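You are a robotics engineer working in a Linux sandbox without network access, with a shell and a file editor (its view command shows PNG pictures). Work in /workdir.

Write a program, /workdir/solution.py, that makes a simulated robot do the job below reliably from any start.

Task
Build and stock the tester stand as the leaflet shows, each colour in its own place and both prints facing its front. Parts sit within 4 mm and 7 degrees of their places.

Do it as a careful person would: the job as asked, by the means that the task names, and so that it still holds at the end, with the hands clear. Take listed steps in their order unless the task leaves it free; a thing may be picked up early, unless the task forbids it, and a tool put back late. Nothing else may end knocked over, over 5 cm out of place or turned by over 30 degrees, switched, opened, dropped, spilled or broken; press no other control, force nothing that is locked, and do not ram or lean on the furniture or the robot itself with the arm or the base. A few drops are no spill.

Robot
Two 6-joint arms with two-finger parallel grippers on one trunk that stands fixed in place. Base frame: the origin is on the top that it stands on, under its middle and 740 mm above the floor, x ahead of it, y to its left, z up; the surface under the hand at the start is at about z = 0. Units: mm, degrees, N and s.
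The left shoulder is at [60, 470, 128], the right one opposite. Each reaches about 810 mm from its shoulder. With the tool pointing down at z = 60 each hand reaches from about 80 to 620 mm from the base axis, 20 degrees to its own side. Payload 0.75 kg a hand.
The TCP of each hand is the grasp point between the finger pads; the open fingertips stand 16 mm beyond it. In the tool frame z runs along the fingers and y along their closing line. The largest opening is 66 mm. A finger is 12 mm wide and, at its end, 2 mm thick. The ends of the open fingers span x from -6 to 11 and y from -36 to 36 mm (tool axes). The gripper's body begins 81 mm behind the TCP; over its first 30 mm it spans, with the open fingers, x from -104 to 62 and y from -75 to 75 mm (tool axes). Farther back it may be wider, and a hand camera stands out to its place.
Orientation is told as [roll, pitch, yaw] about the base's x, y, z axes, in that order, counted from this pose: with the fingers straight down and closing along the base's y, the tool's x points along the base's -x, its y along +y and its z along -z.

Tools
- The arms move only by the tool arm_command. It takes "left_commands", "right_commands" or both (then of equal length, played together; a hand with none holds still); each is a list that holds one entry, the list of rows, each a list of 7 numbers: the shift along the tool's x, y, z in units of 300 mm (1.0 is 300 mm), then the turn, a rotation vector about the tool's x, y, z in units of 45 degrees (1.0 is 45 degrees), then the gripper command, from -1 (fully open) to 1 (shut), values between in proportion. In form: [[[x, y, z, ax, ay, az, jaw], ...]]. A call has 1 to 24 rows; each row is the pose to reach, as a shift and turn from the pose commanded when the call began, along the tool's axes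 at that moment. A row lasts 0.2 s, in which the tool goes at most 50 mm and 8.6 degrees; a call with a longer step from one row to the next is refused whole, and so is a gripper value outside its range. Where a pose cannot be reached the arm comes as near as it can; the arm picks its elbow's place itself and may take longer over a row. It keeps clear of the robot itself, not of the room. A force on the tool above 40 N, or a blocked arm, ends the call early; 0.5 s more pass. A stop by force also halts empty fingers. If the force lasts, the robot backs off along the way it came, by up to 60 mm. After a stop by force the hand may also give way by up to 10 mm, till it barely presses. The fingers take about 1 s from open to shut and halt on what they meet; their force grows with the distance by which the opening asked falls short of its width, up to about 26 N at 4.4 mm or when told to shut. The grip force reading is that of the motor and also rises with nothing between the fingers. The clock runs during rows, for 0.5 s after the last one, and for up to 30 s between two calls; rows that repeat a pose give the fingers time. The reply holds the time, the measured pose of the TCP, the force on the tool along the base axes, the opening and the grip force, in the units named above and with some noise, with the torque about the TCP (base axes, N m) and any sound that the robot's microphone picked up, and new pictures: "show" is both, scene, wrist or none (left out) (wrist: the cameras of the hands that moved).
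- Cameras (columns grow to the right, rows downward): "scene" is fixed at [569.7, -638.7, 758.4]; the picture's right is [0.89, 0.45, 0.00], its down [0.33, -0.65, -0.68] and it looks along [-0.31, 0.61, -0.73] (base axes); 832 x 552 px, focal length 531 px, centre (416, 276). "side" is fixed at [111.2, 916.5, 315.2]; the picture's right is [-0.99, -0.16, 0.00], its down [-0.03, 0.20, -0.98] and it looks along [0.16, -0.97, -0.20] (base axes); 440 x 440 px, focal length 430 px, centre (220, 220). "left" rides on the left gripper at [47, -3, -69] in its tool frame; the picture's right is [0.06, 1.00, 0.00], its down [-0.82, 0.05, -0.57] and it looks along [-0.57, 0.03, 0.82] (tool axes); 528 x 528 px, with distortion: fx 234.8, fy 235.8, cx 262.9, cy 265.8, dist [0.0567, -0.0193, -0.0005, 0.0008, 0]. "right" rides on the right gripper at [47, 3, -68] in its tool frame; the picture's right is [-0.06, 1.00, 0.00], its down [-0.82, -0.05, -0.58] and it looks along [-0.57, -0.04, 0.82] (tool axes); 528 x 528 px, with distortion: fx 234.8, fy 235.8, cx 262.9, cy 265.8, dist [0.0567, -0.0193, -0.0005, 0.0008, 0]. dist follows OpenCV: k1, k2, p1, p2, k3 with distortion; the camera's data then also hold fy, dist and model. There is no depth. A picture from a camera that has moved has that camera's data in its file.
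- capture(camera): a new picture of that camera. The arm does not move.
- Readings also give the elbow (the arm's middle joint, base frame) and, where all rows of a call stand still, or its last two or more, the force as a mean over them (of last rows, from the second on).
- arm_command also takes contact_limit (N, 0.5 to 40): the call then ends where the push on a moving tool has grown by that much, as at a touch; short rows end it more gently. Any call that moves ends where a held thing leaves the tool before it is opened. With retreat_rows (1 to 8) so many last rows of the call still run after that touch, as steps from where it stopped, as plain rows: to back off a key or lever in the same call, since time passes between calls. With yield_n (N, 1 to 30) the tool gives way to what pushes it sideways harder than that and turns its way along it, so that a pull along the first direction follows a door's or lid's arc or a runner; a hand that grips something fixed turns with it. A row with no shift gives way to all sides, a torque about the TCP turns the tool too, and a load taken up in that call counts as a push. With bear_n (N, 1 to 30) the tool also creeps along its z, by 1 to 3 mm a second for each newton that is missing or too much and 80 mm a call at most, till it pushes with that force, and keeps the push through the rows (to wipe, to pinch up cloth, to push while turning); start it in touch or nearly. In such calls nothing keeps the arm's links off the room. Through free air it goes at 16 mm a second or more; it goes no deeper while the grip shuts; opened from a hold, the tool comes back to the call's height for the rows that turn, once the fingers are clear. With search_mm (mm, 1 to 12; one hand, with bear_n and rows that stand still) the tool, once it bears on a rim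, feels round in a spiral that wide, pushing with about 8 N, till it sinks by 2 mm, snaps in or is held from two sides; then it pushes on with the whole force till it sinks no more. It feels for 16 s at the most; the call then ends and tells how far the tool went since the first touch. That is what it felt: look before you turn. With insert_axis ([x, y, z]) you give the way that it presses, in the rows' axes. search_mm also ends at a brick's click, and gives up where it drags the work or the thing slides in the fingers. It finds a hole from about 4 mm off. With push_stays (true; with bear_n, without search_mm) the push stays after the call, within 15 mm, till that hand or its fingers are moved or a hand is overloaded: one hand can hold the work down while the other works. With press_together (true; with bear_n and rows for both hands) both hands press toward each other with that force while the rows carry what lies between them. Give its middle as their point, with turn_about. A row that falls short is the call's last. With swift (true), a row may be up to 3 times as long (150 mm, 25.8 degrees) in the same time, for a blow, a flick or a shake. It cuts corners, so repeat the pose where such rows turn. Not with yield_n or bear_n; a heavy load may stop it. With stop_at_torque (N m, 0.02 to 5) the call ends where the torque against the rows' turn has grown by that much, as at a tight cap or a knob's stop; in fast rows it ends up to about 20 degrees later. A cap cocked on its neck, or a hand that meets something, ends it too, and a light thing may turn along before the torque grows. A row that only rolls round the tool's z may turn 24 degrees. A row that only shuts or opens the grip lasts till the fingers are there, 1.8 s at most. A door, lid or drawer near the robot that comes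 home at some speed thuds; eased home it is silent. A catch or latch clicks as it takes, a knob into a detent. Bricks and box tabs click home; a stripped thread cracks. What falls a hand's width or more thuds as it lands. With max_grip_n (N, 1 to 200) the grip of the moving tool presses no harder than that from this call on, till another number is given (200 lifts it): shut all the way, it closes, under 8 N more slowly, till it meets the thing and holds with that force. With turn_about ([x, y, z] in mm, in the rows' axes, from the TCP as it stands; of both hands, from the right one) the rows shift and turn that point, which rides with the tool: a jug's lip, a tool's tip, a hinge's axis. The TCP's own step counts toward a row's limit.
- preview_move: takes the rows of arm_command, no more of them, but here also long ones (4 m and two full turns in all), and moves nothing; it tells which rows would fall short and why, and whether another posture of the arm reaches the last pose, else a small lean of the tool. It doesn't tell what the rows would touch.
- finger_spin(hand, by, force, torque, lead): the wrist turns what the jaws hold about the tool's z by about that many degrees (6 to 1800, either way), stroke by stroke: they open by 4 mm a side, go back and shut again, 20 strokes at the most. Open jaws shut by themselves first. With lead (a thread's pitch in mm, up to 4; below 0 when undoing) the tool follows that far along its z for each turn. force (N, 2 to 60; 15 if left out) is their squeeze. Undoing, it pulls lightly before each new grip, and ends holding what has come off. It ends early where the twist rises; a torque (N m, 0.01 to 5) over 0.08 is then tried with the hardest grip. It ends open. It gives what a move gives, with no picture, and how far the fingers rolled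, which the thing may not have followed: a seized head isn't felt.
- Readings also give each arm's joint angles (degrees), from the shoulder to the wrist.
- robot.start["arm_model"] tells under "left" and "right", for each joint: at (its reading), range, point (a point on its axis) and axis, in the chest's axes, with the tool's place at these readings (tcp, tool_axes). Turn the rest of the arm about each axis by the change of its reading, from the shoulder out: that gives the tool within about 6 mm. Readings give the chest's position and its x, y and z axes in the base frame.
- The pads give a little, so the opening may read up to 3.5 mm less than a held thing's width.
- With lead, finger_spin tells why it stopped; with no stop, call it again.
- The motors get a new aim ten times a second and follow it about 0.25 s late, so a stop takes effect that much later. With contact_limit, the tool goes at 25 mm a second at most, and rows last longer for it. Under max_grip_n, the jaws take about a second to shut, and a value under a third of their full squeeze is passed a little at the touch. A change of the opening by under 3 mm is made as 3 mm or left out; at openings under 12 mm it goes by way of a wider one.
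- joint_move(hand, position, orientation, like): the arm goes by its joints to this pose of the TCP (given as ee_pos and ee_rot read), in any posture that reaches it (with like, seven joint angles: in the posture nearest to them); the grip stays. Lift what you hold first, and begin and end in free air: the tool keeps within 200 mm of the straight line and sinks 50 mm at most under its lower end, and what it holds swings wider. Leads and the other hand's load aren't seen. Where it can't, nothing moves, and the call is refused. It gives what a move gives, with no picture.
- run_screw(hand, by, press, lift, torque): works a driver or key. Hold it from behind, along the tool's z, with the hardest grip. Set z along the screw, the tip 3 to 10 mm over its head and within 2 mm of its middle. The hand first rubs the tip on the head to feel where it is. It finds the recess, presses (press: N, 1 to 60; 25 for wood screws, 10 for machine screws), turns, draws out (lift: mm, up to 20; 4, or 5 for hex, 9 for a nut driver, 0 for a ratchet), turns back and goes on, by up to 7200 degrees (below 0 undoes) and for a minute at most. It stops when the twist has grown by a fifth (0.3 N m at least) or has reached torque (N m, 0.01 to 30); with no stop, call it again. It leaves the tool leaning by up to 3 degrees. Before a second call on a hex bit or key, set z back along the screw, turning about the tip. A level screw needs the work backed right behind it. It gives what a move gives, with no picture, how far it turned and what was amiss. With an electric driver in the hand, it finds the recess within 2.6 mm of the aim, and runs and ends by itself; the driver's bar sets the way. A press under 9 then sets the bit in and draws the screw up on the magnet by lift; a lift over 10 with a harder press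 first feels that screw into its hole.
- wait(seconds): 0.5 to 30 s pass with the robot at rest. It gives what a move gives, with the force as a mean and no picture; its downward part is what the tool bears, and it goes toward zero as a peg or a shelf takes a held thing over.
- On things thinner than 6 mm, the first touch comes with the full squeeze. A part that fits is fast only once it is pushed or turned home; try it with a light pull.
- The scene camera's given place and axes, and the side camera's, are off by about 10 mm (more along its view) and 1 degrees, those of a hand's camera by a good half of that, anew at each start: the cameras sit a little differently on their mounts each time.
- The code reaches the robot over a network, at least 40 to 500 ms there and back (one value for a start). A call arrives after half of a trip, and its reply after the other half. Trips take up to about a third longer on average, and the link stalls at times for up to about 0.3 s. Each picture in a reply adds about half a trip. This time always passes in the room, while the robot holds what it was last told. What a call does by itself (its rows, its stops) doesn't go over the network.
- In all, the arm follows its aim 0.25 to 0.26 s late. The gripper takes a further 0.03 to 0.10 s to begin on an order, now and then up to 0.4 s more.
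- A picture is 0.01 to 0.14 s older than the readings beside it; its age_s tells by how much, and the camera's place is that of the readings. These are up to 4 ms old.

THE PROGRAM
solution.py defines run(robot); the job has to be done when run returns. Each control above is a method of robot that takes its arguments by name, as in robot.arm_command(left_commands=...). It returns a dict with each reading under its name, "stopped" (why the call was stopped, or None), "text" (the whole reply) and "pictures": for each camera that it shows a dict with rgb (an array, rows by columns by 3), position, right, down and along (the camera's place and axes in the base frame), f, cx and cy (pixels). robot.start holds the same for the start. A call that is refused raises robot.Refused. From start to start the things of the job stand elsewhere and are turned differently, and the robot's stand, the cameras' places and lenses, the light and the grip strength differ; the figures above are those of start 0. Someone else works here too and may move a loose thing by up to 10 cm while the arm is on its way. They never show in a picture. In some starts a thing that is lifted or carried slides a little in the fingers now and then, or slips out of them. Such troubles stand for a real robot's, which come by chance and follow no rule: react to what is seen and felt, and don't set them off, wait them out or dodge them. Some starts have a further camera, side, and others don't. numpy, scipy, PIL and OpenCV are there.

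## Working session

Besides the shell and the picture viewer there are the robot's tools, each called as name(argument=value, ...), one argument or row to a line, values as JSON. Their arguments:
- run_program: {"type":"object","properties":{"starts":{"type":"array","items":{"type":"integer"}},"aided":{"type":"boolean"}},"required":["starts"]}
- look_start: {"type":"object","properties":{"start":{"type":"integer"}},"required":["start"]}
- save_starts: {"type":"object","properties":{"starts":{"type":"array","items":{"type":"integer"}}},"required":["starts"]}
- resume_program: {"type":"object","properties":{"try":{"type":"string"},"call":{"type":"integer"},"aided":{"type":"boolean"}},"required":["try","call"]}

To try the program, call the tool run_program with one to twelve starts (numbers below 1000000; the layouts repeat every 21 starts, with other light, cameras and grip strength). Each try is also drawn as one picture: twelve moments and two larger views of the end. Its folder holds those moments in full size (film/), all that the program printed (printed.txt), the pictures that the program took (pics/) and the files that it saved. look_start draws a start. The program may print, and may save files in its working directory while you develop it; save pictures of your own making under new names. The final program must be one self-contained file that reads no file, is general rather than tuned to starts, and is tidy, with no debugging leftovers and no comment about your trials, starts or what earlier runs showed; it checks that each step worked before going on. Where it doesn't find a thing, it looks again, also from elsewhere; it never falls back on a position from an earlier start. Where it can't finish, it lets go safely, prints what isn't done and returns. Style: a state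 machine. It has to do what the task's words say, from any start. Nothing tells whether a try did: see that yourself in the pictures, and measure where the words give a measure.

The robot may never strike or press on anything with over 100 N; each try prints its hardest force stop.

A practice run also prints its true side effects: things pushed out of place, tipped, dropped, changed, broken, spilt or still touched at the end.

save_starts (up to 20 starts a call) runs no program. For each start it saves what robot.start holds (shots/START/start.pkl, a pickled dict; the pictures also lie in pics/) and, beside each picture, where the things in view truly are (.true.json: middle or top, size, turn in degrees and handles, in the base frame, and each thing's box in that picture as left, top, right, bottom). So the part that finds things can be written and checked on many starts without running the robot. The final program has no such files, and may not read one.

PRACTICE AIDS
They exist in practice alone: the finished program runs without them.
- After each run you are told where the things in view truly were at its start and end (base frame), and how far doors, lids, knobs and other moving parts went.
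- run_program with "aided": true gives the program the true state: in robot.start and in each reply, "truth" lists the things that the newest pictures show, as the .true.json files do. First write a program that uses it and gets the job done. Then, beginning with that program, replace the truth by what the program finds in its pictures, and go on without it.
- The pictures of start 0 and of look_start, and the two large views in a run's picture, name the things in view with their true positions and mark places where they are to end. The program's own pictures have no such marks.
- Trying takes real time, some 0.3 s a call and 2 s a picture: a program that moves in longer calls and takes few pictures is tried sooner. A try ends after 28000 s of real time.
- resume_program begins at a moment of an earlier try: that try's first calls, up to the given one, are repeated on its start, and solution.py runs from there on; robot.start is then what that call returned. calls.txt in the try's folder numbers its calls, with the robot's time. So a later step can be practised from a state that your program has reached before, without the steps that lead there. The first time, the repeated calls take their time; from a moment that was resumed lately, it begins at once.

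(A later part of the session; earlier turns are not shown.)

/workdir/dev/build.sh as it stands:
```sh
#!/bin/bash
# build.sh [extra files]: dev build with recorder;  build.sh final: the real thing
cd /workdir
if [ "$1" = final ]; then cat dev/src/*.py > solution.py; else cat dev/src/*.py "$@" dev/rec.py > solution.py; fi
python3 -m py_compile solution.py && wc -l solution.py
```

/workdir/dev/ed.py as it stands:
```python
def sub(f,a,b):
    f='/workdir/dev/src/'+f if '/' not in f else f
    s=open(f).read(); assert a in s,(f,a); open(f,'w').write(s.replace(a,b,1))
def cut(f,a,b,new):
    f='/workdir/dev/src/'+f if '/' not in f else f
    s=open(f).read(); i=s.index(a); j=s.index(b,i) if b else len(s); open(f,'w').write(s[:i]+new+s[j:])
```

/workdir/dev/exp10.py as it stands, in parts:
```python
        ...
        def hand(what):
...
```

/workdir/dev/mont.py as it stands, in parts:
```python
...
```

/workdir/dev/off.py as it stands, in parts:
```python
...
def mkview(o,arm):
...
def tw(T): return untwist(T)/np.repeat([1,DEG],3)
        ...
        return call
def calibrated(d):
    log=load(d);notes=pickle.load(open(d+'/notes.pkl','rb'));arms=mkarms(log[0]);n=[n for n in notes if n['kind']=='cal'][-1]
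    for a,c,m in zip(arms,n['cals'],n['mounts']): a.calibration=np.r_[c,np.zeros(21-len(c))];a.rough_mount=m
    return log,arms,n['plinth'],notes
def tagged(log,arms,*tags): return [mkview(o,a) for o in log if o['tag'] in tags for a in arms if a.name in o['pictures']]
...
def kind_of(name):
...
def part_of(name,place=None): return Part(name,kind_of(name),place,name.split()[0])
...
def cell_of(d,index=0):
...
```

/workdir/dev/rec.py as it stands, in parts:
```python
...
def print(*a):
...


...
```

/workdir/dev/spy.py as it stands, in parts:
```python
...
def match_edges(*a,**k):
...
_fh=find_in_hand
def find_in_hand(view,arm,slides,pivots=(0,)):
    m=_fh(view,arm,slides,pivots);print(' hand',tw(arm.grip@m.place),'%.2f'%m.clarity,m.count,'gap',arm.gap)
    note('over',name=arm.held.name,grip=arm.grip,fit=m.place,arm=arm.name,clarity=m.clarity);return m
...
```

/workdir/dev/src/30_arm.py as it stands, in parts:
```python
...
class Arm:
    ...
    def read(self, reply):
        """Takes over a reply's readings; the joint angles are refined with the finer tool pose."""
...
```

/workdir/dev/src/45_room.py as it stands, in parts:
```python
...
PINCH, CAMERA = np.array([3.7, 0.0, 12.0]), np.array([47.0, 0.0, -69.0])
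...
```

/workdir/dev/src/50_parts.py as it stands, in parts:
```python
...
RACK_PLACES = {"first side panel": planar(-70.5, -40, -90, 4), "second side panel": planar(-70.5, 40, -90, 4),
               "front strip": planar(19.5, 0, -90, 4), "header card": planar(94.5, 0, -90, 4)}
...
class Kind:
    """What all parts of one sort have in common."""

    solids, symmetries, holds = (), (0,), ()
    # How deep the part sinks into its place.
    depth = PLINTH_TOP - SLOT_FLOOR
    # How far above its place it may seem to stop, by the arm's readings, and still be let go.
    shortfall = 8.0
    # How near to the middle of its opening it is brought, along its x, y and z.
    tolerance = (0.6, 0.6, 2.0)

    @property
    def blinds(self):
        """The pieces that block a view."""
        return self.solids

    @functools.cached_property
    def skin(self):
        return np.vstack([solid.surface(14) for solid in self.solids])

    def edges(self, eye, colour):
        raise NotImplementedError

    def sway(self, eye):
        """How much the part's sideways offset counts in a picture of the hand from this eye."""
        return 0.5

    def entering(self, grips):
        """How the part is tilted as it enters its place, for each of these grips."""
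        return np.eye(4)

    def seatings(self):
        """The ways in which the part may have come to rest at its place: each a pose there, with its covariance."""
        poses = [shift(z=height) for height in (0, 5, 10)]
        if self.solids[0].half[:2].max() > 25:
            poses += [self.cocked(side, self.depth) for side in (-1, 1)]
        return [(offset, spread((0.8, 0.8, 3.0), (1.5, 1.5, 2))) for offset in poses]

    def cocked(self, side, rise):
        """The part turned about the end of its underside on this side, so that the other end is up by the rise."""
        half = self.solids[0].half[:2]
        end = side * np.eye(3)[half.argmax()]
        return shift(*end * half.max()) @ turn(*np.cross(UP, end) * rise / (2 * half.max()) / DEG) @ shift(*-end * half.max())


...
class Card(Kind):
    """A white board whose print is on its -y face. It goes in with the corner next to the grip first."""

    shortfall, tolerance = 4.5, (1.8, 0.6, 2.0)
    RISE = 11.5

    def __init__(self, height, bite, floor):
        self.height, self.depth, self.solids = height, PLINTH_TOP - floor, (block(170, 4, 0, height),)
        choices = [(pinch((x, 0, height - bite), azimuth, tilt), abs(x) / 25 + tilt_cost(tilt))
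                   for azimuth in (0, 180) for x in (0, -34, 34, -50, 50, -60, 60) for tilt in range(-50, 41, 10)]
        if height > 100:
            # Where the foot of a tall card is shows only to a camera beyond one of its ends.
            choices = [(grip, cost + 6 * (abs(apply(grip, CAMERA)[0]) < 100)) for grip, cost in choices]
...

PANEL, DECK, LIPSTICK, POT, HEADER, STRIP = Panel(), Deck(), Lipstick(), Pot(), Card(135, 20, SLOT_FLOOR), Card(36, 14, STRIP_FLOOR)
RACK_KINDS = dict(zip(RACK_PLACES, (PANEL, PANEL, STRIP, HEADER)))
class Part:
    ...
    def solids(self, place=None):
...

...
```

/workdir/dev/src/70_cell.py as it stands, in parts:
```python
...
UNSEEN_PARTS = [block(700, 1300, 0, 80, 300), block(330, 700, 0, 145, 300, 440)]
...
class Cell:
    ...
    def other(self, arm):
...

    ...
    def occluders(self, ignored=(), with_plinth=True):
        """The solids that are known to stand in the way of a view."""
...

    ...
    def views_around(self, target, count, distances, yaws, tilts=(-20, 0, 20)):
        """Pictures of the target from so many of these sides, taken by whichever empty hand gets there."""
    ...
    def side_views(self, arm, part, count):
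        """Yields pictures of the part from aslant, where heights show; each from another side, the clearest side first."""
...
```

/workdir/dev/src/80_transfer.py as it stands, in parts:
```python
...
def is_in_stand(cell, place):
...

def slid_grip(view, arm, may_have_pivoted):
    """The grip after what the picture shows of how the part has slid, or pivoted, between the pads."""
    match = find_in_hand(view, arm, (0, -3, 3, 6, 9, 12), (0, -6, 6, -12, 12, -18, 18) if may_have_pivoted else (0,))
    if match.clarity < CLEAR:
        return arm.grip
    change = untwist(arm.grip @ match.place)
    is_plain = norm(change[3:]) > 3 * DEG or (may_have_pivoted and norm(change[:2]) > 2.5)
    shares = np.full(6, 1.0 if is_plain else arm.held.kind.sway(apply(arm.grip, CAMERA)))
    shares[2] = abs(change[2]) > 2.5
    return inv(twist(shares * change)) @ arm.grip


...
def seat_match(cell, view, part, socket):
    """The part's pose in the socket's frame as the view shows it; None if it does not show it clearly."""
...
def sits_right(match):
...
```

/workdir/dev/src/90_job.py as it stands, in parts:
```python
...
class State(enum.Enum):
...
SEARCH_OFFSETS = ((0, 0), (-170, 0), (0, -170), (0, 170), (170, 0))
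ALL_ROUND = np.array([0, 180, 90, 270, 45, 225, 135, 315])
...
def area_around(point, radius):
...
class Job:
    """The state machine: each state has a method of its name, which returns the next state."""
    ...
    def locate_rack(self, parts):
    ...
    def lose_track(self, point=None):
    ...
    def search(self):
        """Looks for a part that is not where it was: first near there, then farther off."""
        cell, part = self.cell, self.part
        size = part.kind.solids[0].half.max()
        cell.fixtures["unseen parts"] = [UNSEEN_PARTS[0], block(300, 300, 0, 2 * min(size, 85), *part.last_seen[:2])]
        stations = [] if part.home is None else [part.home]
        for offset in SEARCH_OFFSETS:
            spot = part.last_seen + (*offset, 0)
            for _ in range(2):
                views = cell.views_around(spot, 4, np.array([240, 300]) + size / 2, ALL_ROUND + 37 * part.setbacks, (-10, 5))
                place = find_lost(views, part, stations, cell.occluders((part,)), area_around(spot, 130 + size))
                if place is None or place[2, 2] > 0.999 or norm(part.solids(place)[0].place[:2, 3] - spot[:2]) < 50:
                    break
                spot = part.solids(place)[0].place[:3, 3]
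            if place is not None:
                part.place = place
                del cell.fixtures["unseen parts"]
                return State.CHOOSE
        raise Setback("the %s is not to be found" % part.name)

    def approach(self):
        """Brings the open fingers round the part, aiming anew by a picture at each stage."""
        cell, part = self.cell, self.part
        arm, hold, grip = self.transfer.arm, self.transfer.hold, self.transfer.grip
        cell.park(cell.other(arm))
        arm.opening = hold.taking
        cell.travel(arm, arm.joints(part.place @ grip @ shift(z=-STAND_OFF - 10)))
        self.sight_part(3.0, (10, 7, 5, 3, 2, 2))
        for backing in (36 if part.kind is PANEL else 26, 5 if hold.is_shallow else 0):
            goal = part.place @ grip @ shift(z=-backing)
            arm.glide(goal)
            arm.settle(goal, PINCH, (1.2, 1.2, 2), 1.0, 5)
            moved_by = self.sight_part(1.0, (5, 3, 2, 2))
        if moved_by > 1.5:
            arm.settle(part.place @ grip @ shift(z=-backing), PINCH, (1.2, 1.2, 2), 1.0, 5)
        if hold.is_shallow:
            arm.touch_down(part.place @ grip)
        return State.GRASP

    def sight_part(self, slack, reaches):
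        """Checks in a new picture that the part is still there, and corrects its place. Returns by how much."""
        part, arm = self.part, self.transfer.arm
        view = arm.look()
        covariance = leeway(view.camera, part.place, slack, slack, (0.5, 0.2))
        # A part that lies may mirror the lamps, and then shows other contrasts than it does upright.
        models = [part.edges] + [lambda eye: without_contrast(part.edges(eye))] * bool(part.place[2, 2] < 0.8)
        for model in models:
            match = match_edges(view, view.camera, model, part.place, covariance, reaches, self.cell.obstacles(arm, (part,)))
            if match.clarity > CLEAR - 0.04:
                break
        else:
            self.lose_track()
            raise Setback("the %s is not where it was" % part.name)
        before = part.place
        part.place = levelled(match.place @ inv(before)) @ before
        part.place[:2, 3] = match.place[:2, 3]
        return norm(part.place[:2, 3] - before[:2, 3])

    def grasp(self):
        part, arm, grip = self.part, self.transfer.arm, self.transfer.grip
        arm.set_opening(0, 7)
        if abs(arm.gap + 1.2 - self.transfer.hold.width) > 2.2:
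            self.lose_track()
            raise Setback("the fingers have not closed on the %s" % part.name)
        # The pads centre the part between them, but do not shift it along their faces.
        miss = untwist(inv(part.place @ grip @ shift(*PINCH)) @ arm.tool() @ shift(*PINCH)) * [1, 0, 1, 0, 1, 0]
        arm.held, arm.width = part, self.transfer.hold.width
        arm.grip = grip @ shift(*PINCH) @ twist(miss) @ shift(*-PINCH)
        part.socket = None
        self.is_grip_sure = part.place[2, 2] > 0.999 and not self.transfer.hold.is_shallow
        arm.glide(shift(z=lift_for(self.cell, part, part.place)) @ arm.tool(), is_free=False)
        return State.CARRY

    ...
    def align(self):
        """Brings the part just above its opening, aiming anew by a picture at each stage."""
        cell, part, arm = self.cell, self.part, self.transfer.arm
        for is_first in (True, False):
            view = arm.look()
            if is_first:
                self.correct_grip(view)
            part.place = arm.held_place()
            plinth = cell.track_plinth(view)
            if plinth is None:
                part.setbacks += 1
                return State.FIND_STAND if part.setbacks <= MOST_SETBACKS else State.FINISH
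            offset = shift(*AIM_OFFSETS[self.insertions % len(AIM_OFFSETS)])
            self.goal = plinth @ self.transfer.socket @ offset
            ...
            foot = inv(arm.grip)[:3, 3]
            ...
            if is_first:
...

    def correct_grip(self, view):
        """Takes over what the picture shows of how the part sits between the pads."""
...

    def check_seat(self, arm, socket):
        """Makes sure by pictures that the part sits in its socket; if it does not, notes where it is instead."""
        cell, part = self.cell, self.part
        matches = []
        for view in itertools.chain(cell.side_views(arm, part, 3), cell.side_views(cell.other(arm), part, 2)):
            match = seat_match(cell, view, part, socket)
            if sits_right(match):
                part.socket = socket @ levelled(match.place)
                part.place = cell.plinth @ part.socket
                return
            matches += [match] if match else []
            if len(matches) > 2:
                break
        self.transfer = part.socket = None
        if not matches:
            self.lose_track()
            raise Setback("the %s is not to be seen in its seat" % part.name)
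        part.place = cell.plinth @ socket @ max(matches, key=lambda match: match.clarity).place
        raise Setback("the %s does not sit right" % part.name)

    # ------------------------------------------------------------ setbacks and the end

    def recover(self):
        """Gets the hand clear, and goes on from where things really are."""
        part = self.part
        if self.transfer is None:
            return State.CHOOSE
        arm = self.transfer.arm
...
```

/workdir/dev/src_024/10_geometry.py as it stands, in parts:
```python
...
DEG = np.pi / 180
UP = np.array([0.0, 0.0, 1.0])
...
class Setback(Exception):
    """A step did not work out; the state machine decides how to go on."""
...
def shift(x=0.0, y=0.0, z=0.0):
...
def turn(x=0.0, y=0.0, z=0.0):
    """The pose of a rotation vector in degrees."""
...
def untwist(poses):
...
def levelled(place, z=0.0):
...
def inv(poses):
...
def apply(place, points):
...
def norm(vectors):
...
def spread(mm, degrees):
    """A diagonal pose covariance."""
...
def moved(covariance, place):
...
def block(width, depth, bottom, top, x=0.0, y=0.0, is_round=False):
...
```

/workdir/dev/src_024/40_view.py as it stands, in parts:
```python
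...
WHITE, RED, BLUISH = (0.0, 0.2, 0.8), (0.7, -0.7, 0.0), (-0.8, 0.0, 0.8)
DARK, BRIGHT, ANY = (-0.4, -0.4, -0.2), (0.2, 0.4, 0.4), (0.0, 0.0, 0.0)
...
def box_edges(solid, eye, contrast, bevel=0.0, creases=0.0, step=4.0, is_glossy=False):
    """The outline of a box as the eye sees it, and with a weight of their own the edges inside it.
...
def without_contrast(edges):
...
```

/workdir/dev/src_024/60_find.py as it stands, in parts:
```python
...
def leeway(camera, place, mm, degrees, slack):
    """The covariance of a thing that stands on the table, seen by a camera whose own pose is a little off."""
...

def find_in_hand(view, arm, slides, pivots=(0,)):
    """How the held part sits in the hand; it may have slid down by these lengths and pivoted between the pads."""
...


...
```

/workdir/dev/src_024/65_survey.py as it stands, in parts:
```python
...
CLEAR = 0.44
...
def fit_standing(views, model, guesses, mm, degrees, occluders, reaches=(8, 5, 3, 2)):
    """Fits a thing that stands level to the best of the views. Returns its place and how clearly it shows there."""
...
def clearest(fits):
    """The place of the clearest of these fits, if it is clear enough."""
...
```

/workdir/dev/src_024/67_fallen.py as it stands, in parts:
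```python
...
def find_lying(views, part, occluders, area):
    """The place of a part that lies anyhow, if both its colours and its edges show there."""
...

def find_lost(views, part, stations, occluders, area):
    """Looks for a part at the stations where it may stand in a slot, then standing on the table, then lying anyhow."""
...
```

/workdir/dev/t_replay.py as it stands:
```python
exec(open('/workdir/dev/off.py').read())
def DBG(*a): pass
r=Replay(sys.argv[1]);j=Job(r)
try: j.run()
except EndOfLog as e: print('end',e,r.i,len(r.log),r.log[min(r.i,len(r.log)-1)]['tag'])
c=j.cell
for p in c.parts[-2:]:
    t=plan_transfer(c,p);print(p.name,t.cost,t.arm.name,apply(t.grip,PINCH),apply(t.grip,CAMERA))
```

View /workdir/v/a.png

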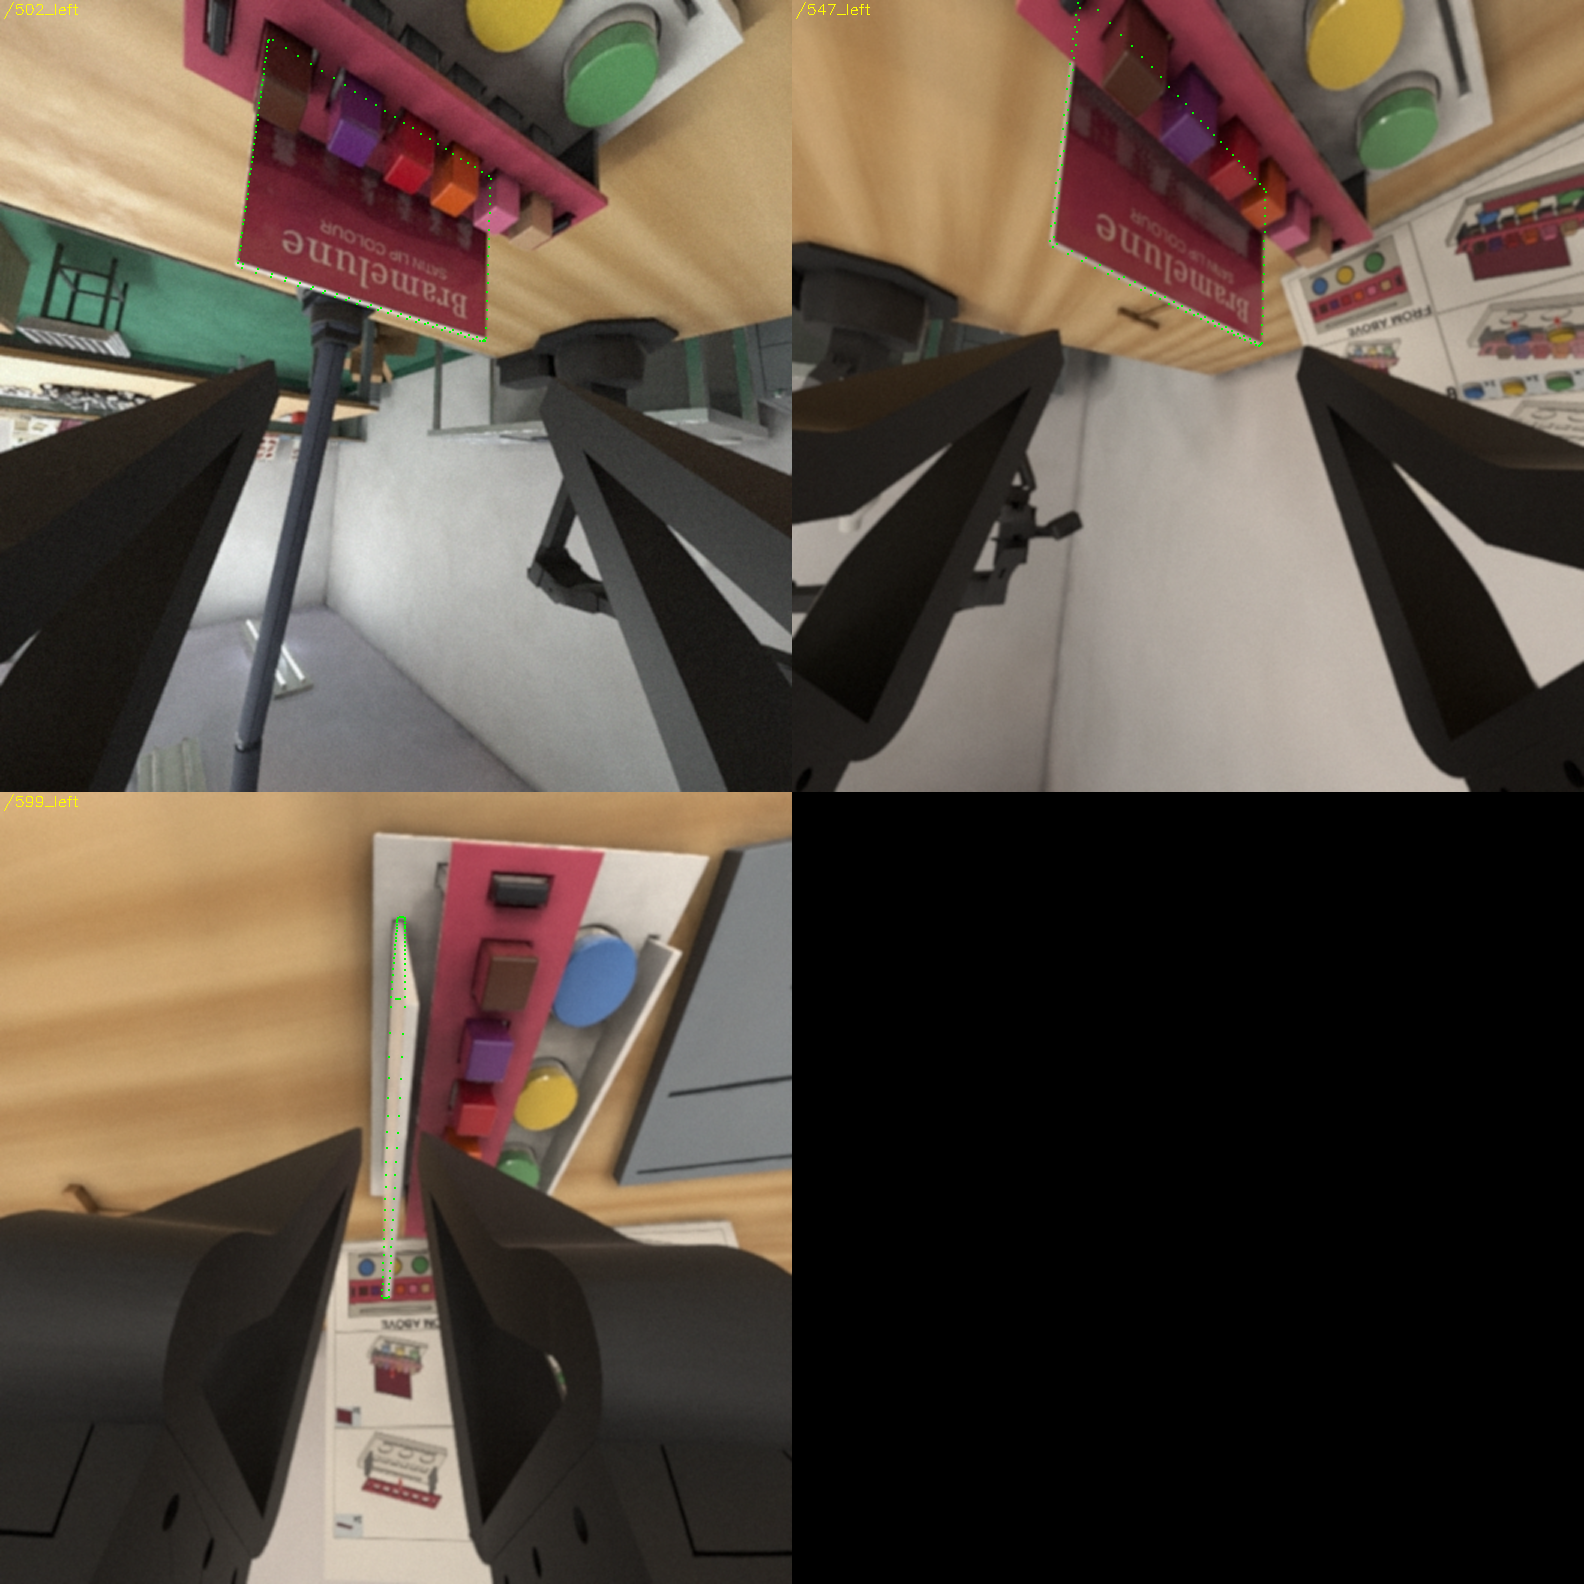

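```bash
cd /workdir && grep -n "\.edges\|Card\|HEADER\|STRIP" dev/src/6*.py && sed -n '/^def find_rack/,/^def find_deck/p' dev/src/65_survey.py && sed -n '/^def fit_standing/,/^def tint/p' dev/src/65_survey.py | head -40
```

```text
dev/src/60_find.py:64:        match = match_edges(view, mount, part.edges, inv(grip), covariance, (4, 3, 2))
dev/src/65_survey.py:122:    return clearest(fit_standing(views, Part("deck", DECK).edges, [shift(z=REST_HEIGHT) @ guess], 6, 3, occluders, (12, 8, 5, 3, 2))
dev/src/65_survey.py:169:    return clearest(fit_standing(views, pot.edges, [guess], 5, 0.1, occluders) for guess in spots(evidence, grid, 20, 2, occluders))
dev/src/65_survey.py:190:        place, clarity = fit_standing(views, lipstick.edges, [guess @ turn(z=yaw) for yaw in (0, 30, 60)], 5, 15, occluders)
dev/src/67_fallen.py:12:    if isinstance(kind, Card):
dev/src/67_fallen.py:92:    place = match_in_views(sights, part.edges, guess, covariance, (8, 5, 4, 3, 3), occluders).place
dev/src/67_fallen.py:93:    return place, np.mean([match_edges(view, camera, part.edges, place, leeway(camera, place, 0.5, 0.5, (1, 0.25)),
dev/src/67_fallen.py:120:    views = best_views(views, part.edges, guess, occluders, 5)
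dev/src/67_fallen.py:164:    place = clearest(fit_standing(views, part.edges, [station], 1.5, 1, occluders, (4, 3, 2)) for station in stations)
def find_rack(views, occluders):
    grid = ground_grid(*TABLE, 16, 5)
    evidence = evidence_maps(views, grid, [likeness(RACK_TINT)], occluders)[0] - 0.15
    guess = best_placements(evidence, grid, rectangle(220, 195, 20), np.arange(0, 180, 5), 1)[0]
    return clearest(fit_standing(views, stocked_rack_edges, [guess @ planar(x, 0, yaw) for x in (0, 12, -12)], 10, 4,
                                 occluders, (16, 10, 6, 3, 2)) for yaw in (0, 90, 180, 270))


def with_print_in_front(views, card, occluders):
    """The card's pose, turned round if need be so that its -y face is the printed one."""
    def redness(place):
        points = apply(place, [(x, -2, card.kind.height * share) for x in range(-70, 71, 20) for share in (0.6, 0.75, 0.9)])
        facing = [view for view in views if apply(inv(place), view.camera[:3, 3])[1] < -60]
        seen = [tints[valid, 1] for tints, valid in (view.tints_at(points, occluders) for view in facing) if valid.any()]
        return np.median(np.concatenate(seen)) if seen else PRINT_TINT[1] / 3
    return max((card.place, card.place @ turn(z=180)), key=redness)


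def find_deck(views, occluders, area):
def fit_standing(views, model, guesses, mm, degrees, occluders, reaches=(8, 5, 3, 2)):
    """Fits a thing that stands level to the best of the views. Returns its place and how clearly it shows there."""
    def fit(view, guess, mm, degrees, reaches):
        return match_edges(view, view.camera, model, guess, leeway(view.camera, guess, mm, degrees, (1, 0.25)), reaches, occluders)

    views = best_views(views, model, guesses[0], occluders, 4)
    if not views:
        return guesses[0], 0.0
    height = guesses[0][2, 3]
    first = max((fit(view, guess, mm, degrees, reaches) for view in views[:2] for guess in guesses), key=lambda match: match.clarity)
    place = levelled(first.place, height)
    matches = [fit(view, place, 1.5, degrees / 3, (4, 3, 2)) for view in views]
    clarities = np.array([match.clarity for match in matches])
    mean = np.average([untwist(inv(place) @ match.place) for match in matches], 0, clarities ** 3 + 1e-9)
    return levelled(place @ twist(mean), height), clarities.mean()


def stocked_rack_edges(eye):
    members = [(Part(name, kind), RACK_PLACES[name]) for name, kind in RACK_KINDS.items()]
    edges = group_edges(eye, rack_edges(eye), members, RACK_KINDS.values())
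    return edges[(edges[:, 2] > 18) | (edges[:, 9:12] == BLUISH).all(1)]


def clearest(fits):
    """The place of the clearest of these fits, if it is clear enough."""
    place, clarity = max(fits, key=lambda fit: fit[1], default=(None, 0))
    return place if clarity > CLEAR else None


def find_rack(views, occluders):
    grid = ground_grid(*TABLE, 16, 5)
    evidence = evidence_maps(views, grid, [likeness(RACK_TINT)], occluders)[0] - 0.15
    guess = best_placements(evidence, grid, rectangle(220, 195, 20), np.arange(0, 180, 5), 1)[0]
    return clearest(fit_standing(views, stocked_rack_edges, [guess @ planar(x, 0, yaw) for x in (0, 12, -12)], 10, 4,
                                 occluders, (16, 10, 6, 3, 2)) for yaw in (0, 90, 180, 270))


def with_print_in_front(views, card, occluders):
    """The card's pose, turned round if need be so that its -y face is the printed one."""
    def redness(place):
```

```bash
cd /workdir && python - <<'EOF'
exec(open('dev/ed.py').read())
f='50_parts.py'
cut(f,'''    def edges(self, eye, colour):
        edges = box_edges(self.solids[0], eye, BRIGHT''','PANEL, DECK, LIPSTICK','''    def edges(self, eye, colour):
        edges = box_edges(self.solids[0], eye, BRIGHT, creases=1.0, step=7.0)
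        is_kept, is_short, (x, y, z) = edges[:, 9:12].any(1), abs(edges[:, 4]) > 0.5, edges[:, :3].T
        if eye[1] > 25:
            # Its back may lie in shadow.
            return without_contrast(edges[is_kept])
        if eye[1] < -25:
            edges[:, 12] = 0.3
        else:
            # Seen edge-on, only its ends tell where the card is within its own plane.
            edges[is_short & is_kept & (z > 1), 9:12] = (-0.3, 0.2, 0.7)
            edges[(z > self.height - 1) & (is_short | (x * np.sign(eye[0]) < -60)), 12] = 8.0
            if abs(eye[0]) > 98:
                is_kept |= is_short
                edges[is_short, 12] = 8.0
                edges[x * np.sign(eye[0]) > 84, 9:12] = ANY
        on_print = (y < 0) & ~is_short & (eye[1] < -2)
        inward = (self.solids[0].place[:3, 3] - edges[on_print, :3]) * [1, 0, 1] * (1 - abs(edges[on_print, 3:6]))
        edges[on_print, 6:9], edges[on_print, 9:12] = inward / norm(inward)[:, None], RED
        edges[on_print, 12] = np.maximum(edges[on_print, 12], 1)
        return edges[on_print | is_kept]


''')
sub(f,'''    tolerance = (0.6, 0.6, 2.0)
''','''    tolerance = (0.6, 0.6, 2.0)
    # By how much it may have pivoted between the pads when it has met something.
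    pivots = (0, -6, 6, -12, 12, -18, 18)
''')
sub(f,'''    shortfall, tolerance = 4.5, (1.8, 0.6, 2.0)
''','''    shortfall, tolerance, pivots = 4.5, (1.8, 0.6, 2.0), np.arange(-9, 10, 1.5)
''')
cut('60_find.py','def find_in_hand','def calibrate','''def find_in_hand(view, arm, has_touched):
    """How the held part sits in the hand. It may have slid down; if it has touched something, also up or round the pads."""
    part, mount = arm.held, arm.mount()

    def fit(slide, pivot):
        grip = shift(z=slide) @ arm.grip @ shift(*PINCH) @ turn(y=pivot) @ shift(*-PINCH)
        covariance = (moved(spread((0.7, 0.15, 0.7), (0.5, 1.5 if has_touched else 0.5, 0.4)), grip @ shift(*PINCH))
                      + moved(spread(0.15, 0.1), grip @ mount) + spread((0, 0, 1), 0))
        return match_edges(view, mount, part.edges, inv(grip), covariance, (4, 3, 2))

    def merit(match):
        pads = arm.grip @ shift(*PINCH)
        rise = (apply(arm.grip @ match.place, pads[:3, 3]) - pads[:3, 3])[2]
        pivot = norm(untwist(arm.grip @ match.place)[3:]) / DEG
        return match.clarity - 0.004 * (abs(rise) + pivot) - (0 if has_touched else 0.03 * max(rise - 2, 0))

    steps = itertools.product((0, -3, 3, 6, 9, 12), part.kind.pivots if has_touched else (0,))
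    return max(itertools.starmap(fit, steps), key=merit)


''')
sub('80_transfer.py','''def slid_grip(view, arm, may_have_pivoted):''','''def slid_grip(view, arm, has_touched):''')
sub('80_transfer.py','''find_in_hand(view, arm, (0, -3, 3, 6, 9, 12), (0, -6, 6, -12, 12, -18, 18) if may_have_pivoted else (0,))''','''find_in_hand(view, arm, has_touched)''')
sub('80_transfer.py','''(may_have_pivoted and norm''','''(has_touched and norm''')
sub('dev/spy.py','def find_in_hand(view,arm,slides,pivots=(0,)):\n    m=_fh(view,arm,slides,pivots)','def find_in_hand(view,arm,touched):\n    m=_fh(view,arm,touched)')
EOF
cat > dev/t_hc3.py <<'EOF'
exec(open('/workdir/dev/off.py').read())
import os
rows={}
for d in sorted(glob.glob('runs/02[0-9]_start*')):
  if not os.path.exists(d+'/notes.pkl'): continue
  try: log,arms,pl,notes=calibrated(d)
  except Exception: continue
  last=None
  for i,n in enumerate(notes):
    if n['kind']=='pre': last=None
    if n['kind']=='sink': last=n['name']
    if n['kind']=='over' and (sys.argv[1]=='all' or isinstance(kind_of(n['name']),Card)):
        a=arms[n['arm']=='right'];v=mkview(log[n['at']],a);a.held=part_of(n['name']);a.grip=n['grip'];touched=last==n['name']
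        m=find_in_hand(v,a,touched);o=tw(n['grip']@n['fit']);w=tw(n['grip']@m.place);eye=apply(n['grip'],CAMERA)
        if touched or abs(o-w)[[0,2]].max()>1.5 or abs(w[[0,2]]).max()>2 and sys.argv[1]!='all' or m.clarity<CLEAR: print(d[5:],n['at'],n['name'][:9],'T' if touched else ' ','eye',eye[0].round(),'old',o.round(1),'%.2f'%n['clarity'],'new',w.round(1),'%.2f'%m.clarity)
        if not touched: rows.setdefault((n['name'].split()[-1],abs(eye[0])>98),[]).append(np.r_[w,m.clarity])
for k,r in rows.items(): r=np.array(r);print(k,len(r),'med',np.median(r,0),'mad',1.48*np.median(abs(r-np.median(r,0)),0))
EOF
python dev/t_hc3.py cards
```

```text
020_start26 449 header ca   eye -103.0 old [ 1.4 -0.2 -1.  -0.1 -0.6 -0. ] 0.67 new [ 2.1 -0.2 -1.5 -0.1 -0.9  0.1] 0.58
020_start30 440 header ca   eye 44.0 old [ 0.   0.4 -6.7  0.1 -0.   0.1] 0.89 new [ 0.   0.4 -6.7  0.1 -0.   0.1] 0.87
020_start30 468 front str   eye 77.0 old [ 0.4  0.1 -4.   0.2 -0.5 -0.1] 0.46 new [ 0.4  0.1 -4.   0.2 -0.5 -0.1] 0.51
020_start32 425 header ca   eye -43.0 old [ 0.1 -0.2 -5.5  0.  -0.   0.1] 0.41 new [  0.2  -0.3 -10.8   0.2  -0.1  -0.1] 0.42
020_start32 451 front str   eye 77.0 old [ 0.6 -0.6 -7.5 -0.8 -0.5  0.2] 0.37 new [ 0.6 -0.6 -7.6 -0.8 -0.5  0.2] 0.42
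020_start37 397 header ca   eye -58.0 old [  0.5   3.7 -14.2   1.5  -0.2   0.1] 0.61 new [  0.5   3.7 -14.2   1.5  -0.2   0.1] 0.61
020_start37 426 front str   eye -10.0 old [-0.   0.4 -6.8 -0.6  0.1 -0.1] 0.72 new [-0.   0.4 -6.8 -0.6  0.1 -0.1] 0.72
024_start100 452 front str   eye -9.0 old [ 0.3 -0.1 -0.2 -0.3 -0.3  0.3] 0.47 new [ 0.1 -0.1 -0.1 -0.3 -0.3  0.3] 0.44
024_start101 423 header ca   eye -56.0 old [ 1.5  0.7 -1.3  0.3 -0.6  0. ] 0.71 new [ 2.4  0.8 -1.8  0.4 -0.9 -0. ] 0.72
024_start102 472 front str   eye -10.0 old [ 1.  -0.2 -2.   0.1 -0.5  0.1] 0.62 new [ 1.7 -0.1 -2.5  0.1 -0.5  0.1] 0.62
024_start105 496 header ca   eye -44.0 old [-0.5 -0.  -4.  -0.   0.2  0.2] 0.56 new [-1.7  0.  -3.2  0.   0.7  0.1] 0.61
024_start106 407 header ca   eye 44.0 old [ 0.9 -0.2 -5.  -0.2 -0.3  0.2] 0.64 new [-1.1 -0.1 -6.2 -0.1  0.3  0.2] 0.55
024_start106 432 header ca T eye 44.0 old [ 3.7 -0.  -5.9  0.  -1.7  0. ] 0.67 new [ 3.3 -0.  -6.1  0.  -1.6 -0.1] 0.64
024_start108 423 header ca   eye -44.0 old [-1.2 -0.2  3.9 -0.2  0.5 -0.2] 0.32 new [-1.1 -0.3  3.9 -0.2  0.5 -0.2] 0.29
024_start110 465 header ca T eye -102.0 old [ 9.2 -0.5  3.4 -0.3 -4.4  0.2] 0.78 new [ 9.2 -0.5  3.3 -0.2 -4.5  0.2] 0.74
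024_start110 491 header ca T eye -97.0 old [12.2 -0.   2.5  0.  -5.5  0. ] 0.76 new [ 9.2  0.2  3.8  0.1 -4.6  0. ] 0.79
024_start111 447 header ca   eye -78.0 old [-0.3 -0.2 -3.5 -0.   0.1  0. ] 0.89 new [-0.3 -0.2 -3.5 -0.1  0.1  0.1] 0.89
024_start111 498 front str   eye -78.0 old [-0.7 -1.1 -4.4 -1.4  0.4  0.2] 0.64 new [-0.7 -1.1 -4.4 -1.3  0.4  0.2] 0.66
026_start103 541 front str   eye 77.0 old [-0.4 -0.  -0.5 -0.1  0.2  0.2] 0.68 new [-0.5 -0.   1.5 -0.5  0.2  0.3] 0.69
026_start106 531 front str   eye 78.0 old [-0.2 -0.2 -0.1 -0.4  0.2 -0.1] 0.40 new [-0.2 -0.2 -0.1 -0.4  0.2 -0.1] 0.44
026_start106 558 header ca   eye 102.0 old [-0.1  0.1  2.2 -0.   0.2  0.1] 0.73 new [-0.3  0.1  2.2 -0.   0.3  0.1] 0.74
026_start110 597 header ca   eye 107.0 old [-0.1 -0.2  4.7 -0.1  0.3 -0.2] 0.72 new [-0.6  0.1 -0.2  0.  -0.  -0.3] 0.72
026_start110 610 header ca T eye 107.0 old [-11.    0.4  -6.4   0.2   5.4   0.1] 0.59 new [ 6.   0.2 -7.1  0.1 -3.7 -0. ] 0.70
026_start110 634 header ca T eye 99.0 old [-0.1  0.  -8.1 -0.   0.1 -0.1] 0.63 new [ 1.6 -0.2 -7.1 -0.1 -0.6 -0.1] 0.70
('card', np.False_) 17 med [ 0.18  0.04 -0.76  0.05 -0.02  0.08  0.67] mad [0.48 0.47 1.59 0.19 0.25 0.1  0.13]
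('strip', np.False_) 29 med [-0.13 -0.05 -0.65 -0.18  0.03  0.16  0.63] mad [0.58 0.21 1.05 0.45 0.25 0.17 0.11]
('card', np.True_) 19 med [ 0.03 -0.05 -0.08 -0.01 -0.05  0.17  0.75] mad [0.45 0.21 0.57 0.09 0.2  0.12 0.02]
```

```bash
cd /workdir && python - <<'EOF'
exec(open('dev/ed.py').read())
f='90_job.py'
sub(f,'''        covariance = leeway(view.camera, part.place, slack, slack, (0.5, 0.2))
''','''        covariance = leeway(view.camera, part.place, slack, slack, (0.5, 0.2))
        if is_in_stand(self.cell, part.place):
            covariance += spread(0, (slack / 2, slack / 4, 0))
''')
sub(f,'''        before = part.place
        part.place = levelled(match.place @ inv(before)) @ before
        part.place[:2, 3] = match.place[:2, 3]
        return norm(part.place[:2, 3] - before[:2, 3])
''','''        before, pinched = part.place, apply(self.transfer.grip, PINCH)
        part.place = levelled(match.place @ inv(before)) @ before
        part.place[:2, 3] += (apply(match.place, pinched) - apply(part.place, pinched))[:2]
        return norm(part.place[:2, 3] - before[:2, 3])
''')
sub(f,"self.is_grip_sure = part.place[2, 2] > 0.999 and not self.transfer.hold.is_shallow","self.is_grip_sure = (part.place[2, 2] > 0.999 or isinstance(part.kind, Card)) and not self.transfer.hold.is_shallow")
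sub(f,'''            if is_first:
                self.correct_grip(view)
''','''            self.correct_grip(view)
''')
cut(f,'''        for offset in SEARCH_OFFSETS:''','''    def approach(self):''','''        if is_in_stand(cell, shift(*part.last_seen)):
            views = cell.views_around(apply(cell.plinth @ part.seat, 40 * UP), 4, (230, 290), ALL_ROUND + 37 * part.setbacks, (-40, -25))
            self.take_over([seat_match(cell, view, part, part.seat) for view in views], part.seat)
        for offset in SEARCH_OFFSETS:
            spot = part.last_seen + (*offset, 0)
            for _ in range(2):
                if part.place is None:
                    views = cell.views_around(spot, 4, np.array([240, 300]) + size / 2, ALL_ROUND + 37 * part.setbacks, (-10, 5))
                    place = find_lost(views, part, stations, cell.occluders((part,)), area_around(spot, 130 + size))
''')
EOF
git -C /workdir status >/dev/null 2>&1; sed -n '/    def search/,/    def approach/p' dev/src_024/90_job.py
```

```text
    def search(self):
        """Looks for a part that is not where it was: first near there, then farther off."""
        cell, part = self.cell, self.part
        size = part.kind.solids[0].half.max()
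        cell.fixtures["unseen parts"] = [UNSEEN_PARTS[0], block(300, 300, 0, 2 * min(size, 85), *part.last_seen[:2])]
        stations = [] if part.home is None else [part.home]
        for offset in SEARCH_OFFSETS:
            spot = part.last_seen + (*offset, 0)
            for _ in range(2):
                views = cell.views_around(spot, 4, np.array([240, 300]) + size / 2, ALL_ROUND + 37 * part.setbacks, (-10, 5))
                place = find_lost(views, part, stations, cell.occluders((part,)), area_around(spot, 130 + size))
                if place is None or place[2, 2] > 0.999 or norm(part.solids(place)[0].place[:2, 3] - spot[:2]) < 50:
                    break
                spot = part.solids(place)[0].place[:3, 3]
            if place is not None:
                part.place = place
                del cell.fixtures["unseen parts"]
                return State.CHOOSE
        raise Setback("the %s is not to be found" % part.name)

    def approach(self):
```

```bash
cd /workdir && python - <<'EOF'
exec(open('dev/ed.py').read())
f='90_job.py'
cut(f,'''    def search(self):''','''    def approach(self):''','''    def search(self):
        """Looks for a part that is not where it was: first near there, then farther off."""
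        cell, part = self.cell, self.part
        size = part.kind.solids[0].half.max()
        cell.fixtures["unseen parts"] = [UNSEEN_PARTS[0], block(300, 300, 0, 2 * min(size, 85), *part.last_seen[:2])]
        yaws = ALL_ROUND + 37 * part.setbacks
        if is_in_stand(cell, shift(*part.last_seen)):
            middle = part.solids(cell.plinth @ part.seat)[0].place[:3, 3]
            self.read_seat(cell.views_around(middle, 4, np.array([220, 280]) + size / 2, yaws, (-40, -25)), part.seat)
        for offset in SEARCH_OFFSETS:
            if part.place is None:
                part.place = self.look_around(part.last_seen + (*offset, 0), size, yaws)
        if part.place is None:
            raise Setback("the %s is not to be found" % part.name)
        del cell.fixtures["unseen parts"]
        return State.CHOOSE

    def look_around(self, spot, size, yaws):
        """The place of the lost part if it is near this spot. One that has fallen is looked at again from right above."""
        cell, part = self.cell, self.part
        for _ in range(2):
            views = cell.views_around(spot, 4, np.array([240, 300]) + size / 2, yaws, (-10, 5))
            place = find_lost(views, part, cell.occluders((part,)), area_around(spot, 130 + size))
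            if place is None or place[2, 2] > 0.999 or norm(part.solids(place)[0].place[:2, 3] - spot[:2]) < 50:
                break
            spot = part.solids(place)[0].place[:3, 3]
        return place

''')
cut(f,'''    def check_seat(self, arm, socket):''','''    # ------------------------------------------------------------ setbacks''','''    def check_seat(self, arm, socket):
        """Makes sure by pictures that the part sits in its socket."""
        cell, part = self.cell, self.part
        self.transfer = None
        if not self.read_seat(itertools.chain(cell.side_views(arm, part, 3), cell.side_views(cell.other(arm), part, 2)), socket):
            self.lose_track()
            raise Setback("the %s is not to be seen in its seat" % part.name)
        if part.socket is None:
            raise Setback("the %s does not sit right" % part.name)

    def read_seat(self, views, socket):
        """Notes whether the views show the part in this socket, or else where near it. Returns whether they show it."""
        cell, part = self.cell, self.part
        matches = []
        for match in filter(None, (seat_match(cell, view, part, socket) for view in views)):
            matches.append(match)
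            if sits_right(match):
                part.socket = socket @ levelled(match.place)
                part.place = cell.plinth @ part.socket
                return True
            if len(matches) > 2:
                break
        if matches:
            part.socket, part.place = None, cell.plinth @ socket @ max(matches, key=lambda match: match.clarity).place
        return bool(matches)

''')
cut('67_fallen.py','def find_lost(',None,'''def find_lost(views, part, occluders, area):
    """Looks for a part in its slot of the rack or standing on the table, then lying anyhow."""
    place = None
    if part.home is not None:
        place = clearest([fit_standing(views, part.edges, [part.home], 1.5, 1, occluders, (4, 3, 2))])
    elif part.kind in (POT, LIPSTICK):
        place = (find_pot if part.kind is POT else find_lipstick)(views, part, occluders, area)
    return find_lying(views, part, occluders, area) if place is None else place
''')
EOF
cat dev/t_det.py | head -40; time python dev/t_replay.py runs/026_start106 2>&1 | tail -5
```

```text
exec(open('/workdir/dev/off.py').read())
for d in sorted(glob.glob(sys.argv[1])):
    if d.endswith('011_start4'): continue
    V,c=surveyed(d);t0=time.time()
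    job=Job(types.SimpleNamespace(start=load(d)[0]));cell=job.cell;cell.plinth=c.plinth;cell.fixtures['leaflet']=c.fixtures['leaflet'];cell.parts=kit(ORDER,POTS)
    job.locate(cell.parts,V,TABLE);out=[]
    for p in cell.parts:
        qs=[q for q in c.parts if q.kind is p.kind and q.colour==p.colour]
        if p.place is None: out.append(p.name+' MISSING');continue
        q=min(qs,key=lambda q:norm(q.place[:2,3]-p.place[:2,3]));sym=360/len(p.kind.symmetries)
        out.append('%.1f/%.0f'%(norm(q.place[:2,3]-p.place[:2,3]),0 if p.kind is POT else (yaw_of(inv(q.place)@p.place)+sym/2)%sym-sym/2))
    print(d,*out,'%.0fs'%(time.time()-t0),flush=True)
end diverged at 147 147 632 approach beige lipstick
header card 2.0924836490829355 left [ 34.   0. 115.] [102.39  -0.   176.31]
front strip 14.274861983543195 right [50.  0. 22.] [139.88  -0.    40.9 ]
real	0m52.994s
user	1m4.031s
sys	0m1.400s
```

```bash
cd /workdir && cat > dev/t_rack.py <<'EOF'
exec(open('/workdir/dev/off.py').read())
for d in sorted(glob.glob(sys.argv[1])):
    try: c,log,notes=cell_of(d)
    except Exception as e: continue
    old={p.name:p.place for p in c.parts};V=tagged(log,c.arms,'calibrate','read_leaflet','survey')
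    for p in c.parts: p.place=None
    del c.fixtures['rack'],c.fixtures['rest']
    j=Job.__new__(Job);j.cell=c;j.views=V;ps=[p for p in c.parts if p.name in RACK_PLACES]
    cl=[];_c=clearest
    def clearest(f):
        f=list(f);cl.extend(round(x[1],2) for x in f);return _c(f)
    j.locate_rack(ps);clearest=_c
    print(d,cl,[None if p.place is None else tw(inv(old[p.name])@p.place)[[0,1,5]].round(1) for p in ps[2:]],flush=True)
EOF
python dev/t_rack.py 'runs/024_start*' & python dev/t_rack.py 'runs/020_start*'; wait
```

```text
runs/024_start100 [np.float64(0.69), np.float64(0.19), np.float64(0.3), np.float64(0.27)] [array([-0. , -0.1, -0. ]), array([-0. , -0.1, -0. ])]
runs/020_start21 [np.float64(0.75), np.float64(0.28), np.float64(0.31), np.float64(0.24)] [array([ 0.1, -0.1, -0. ]), array([ 0.1, -0.1, -0. ])]
runs/024_start101 [np.float64(0.73), np.float64(0.26), np.float64(0.34), np.float64(0.32)] [array([-0.1, -0. ,  0. ]), array([-0.1, -0. ,  0. ])]
runs/020_start22 [np.float64(0.64), np.float64(0.31), np.float64(0.34), np.float64(0.44)] [array([-0.1, -0. ,  0. ]), array([-0.1, -0. ,  0. ])]
runs/024_start102 [np.float64(0.72), np.float64(0.26), np.float64(0.33), np.float64(0.33)] [array([-0.2, -0. ,  0. ]), array([-0.2, -0. ,  0. ])]
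runs/020_start26 [np.float64(0.74), np.float64(0.27), np.float64(0.33), np.float64(0.24)] [array([-0.,  0.,  0.]), array([-0.,  0.,  0.])]
runs/024_start103 [np.float64(0.63), np.float64(0.22), np.float64(0.35), np.float64(0.29)] [array([-0.1, -0. , -0. ]), array([-0.1, -0. , -0. ])]
runs/020_start28 [np.float64(0.72), np.float64(0.24), np.float64(0.32), np.float64(0.34)] [array([-0.1, -0. ,  0. ]), array([-0.1, -0. ,  0. ])]
runs/024_start104 [np.float64(0.69), np.float64(0.29), np.float64(0.34), np.float64(0.25)] [array([-0.1, -0. ,  0. ]), array([-0.1, -0. ,  0. ])]
runs/020_start29 [np.float64(0.7), np.float64(0.2), np.float64(0.34), np.float64(0.25)] [array([-0.1, -0. ,  0. ]), array([-0.1, -0. ,  0. ])]
runs/024_start105 [np.float64(0.7), np.float64(0.22), np.float64(0.28), np.float64(0.24)] [array([ 0. , -0.1, -0. ]), array([-0. , -0.1, -0. ])]
runs/020_start30 [np.float64(0.68), np.float64(0.29), np.float64(0.29), np.float64(0.24)] [array([-0.1, -0.1,  0. ]), array([-0.1, -0.1,  0. ])]
runs/024_start106 [np.float64(0.65), np.float64(0.28), np.float64(0.3), np.float64(0.28)] [array([-0.1, -0.1,  0. ]), array([-0.1, -0.1,  0. ])]
runs/020_start32 [np.float64(0.67), np.float64(0.29), np.float64(0.32), np.float64(0.33)] [array([-0. , -0.1,  0. ]), array([-0. , -0.1,  0. ])]
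runs/024_start107 [np.float64(0.77), np.float64(0.26), np.float64(0.35), np.float64(0.26)] [array([-0., -0., -0.]), array([-0., -0., -0.])]
runs/020_start33 [np.float64(0.66), np.float64(0.21), np.float64(0.28), np.float64(0.3)] [array([-0.1, -0. ,  0. ]), array([-0.1, -0. ,  0. ])]
runs/024_start108 [np.float64(0.72), np.float64(0.25), np.float64(0.32), np.float64(0.23)] [array([-0.1, -0. , -0. ]), array([-0.1, -0. , -0. ])]
runs/020_start36 [np.float64(0.72), np.float64(0.31), np.float64(0.35), np.float64(0.26)] [array([-0.2, -0. ,  0. ]), array([-0.2, -0. ,  0. ])]
runs/024_start109 [np.float64(0.69), np.float64(0.25), np.float64(0.31), np.float64(0.22)] [array([-0.2,  0. ,  0. ]), array([-0.2,  0. ,  0. ])]
runs/020_start37 [np.float64(0.67), np.float64(0.16), np.float64(0.29), np.float64(0.21)] [array([-0. , -0.1,  0. ]), array([-0. , -0.1,  0. ])]
runs/024_start110 [np.float64(0.7), np.float64(0.26), np.float64(0.31), np.float64(0.22)] [array([-0.1, -0. ,  0. ]), array([-0.1, -0. ,  0. ])]
runs/020_start38 [np.float64(0.75), np.float64(0.26), np.float64(0.28), np.float64(0.22)] [array([-0.1, -0. , -0. ]), array([-0.1, -0. , -0. ])]
runs/024_start111 [np.float64(0.75), np.float64(0.26), np.float64(0.34), np.float64(0.24)] [array([-0., -0.,  0.]), array([-0., -0.,  0.])]
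runs/020_start41 [np.float64(0.65), np.float64(0.25), np.float64(0.28), np.float64(0.25)] [array([-0., -0., -0.]), array([-0., -0., -0.])]
```

```bash
cd /workdir && sed -i '/^ *DBG(/d' dev/src/67_fallen.py && grep -n DBG dev/src/*.py; sed -n '/^def find_lying/,/^def find_lost/p' dev/src/67_fallen.py | tail -32; dev/build.sh dev/spy.py; cat > dev/score.py <<'EOF'
import sys,glob,re
for d in sorted(glob.glob('/workdir/runs/%s_start*'%sys.argv[1]),key=lambda d:int(d.split('start')[1])):
    try: L=open(d+'/out.txt').read().splitlines()
    except Exception: print(d,'no out');continue
    ev=[l for l in L if l and not l.startswith((' ','==','survey call','search call'))]
    print(d.split('/')[-1],'|',' | '.join(e[:90] for e in ev[:14]))
EOF
```

```text
def find_lying(views, part, occluders, area):
    """The place of a part that lies anyhow, if both its colours and its edges show there."""
    volume, body = ColourVolume(views, part, occluders, area), part.kind.solids[0]
    guesses = [guess for guess in volume.likely_poses(8) if could_rest(part, shift(z=-3) @ guess, occluders)
               or could_rest(part, shift(z=4) @ guess, occluders)][:3]
    if part.kind is PANEL and guesses:
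        guesses += [guesses[0] @ body.place @ turn(x=angle) @ inv(body.place) for angle in (90, 180, 270)]
    best, most = None, 0.15
    for guess in guesses:
        place, clarity = fit_lying(views, part, guess, occluders)
        merit = volume.merits(volume.climbed(place[None], 0.7))[0] * clarity
        if clarity > CLEAR and merit > most and could_rest(part, place, occluders):
            best, most = place, merit
    return best


def find_lost(views, part, occluders, area):
2595 solution.py
```

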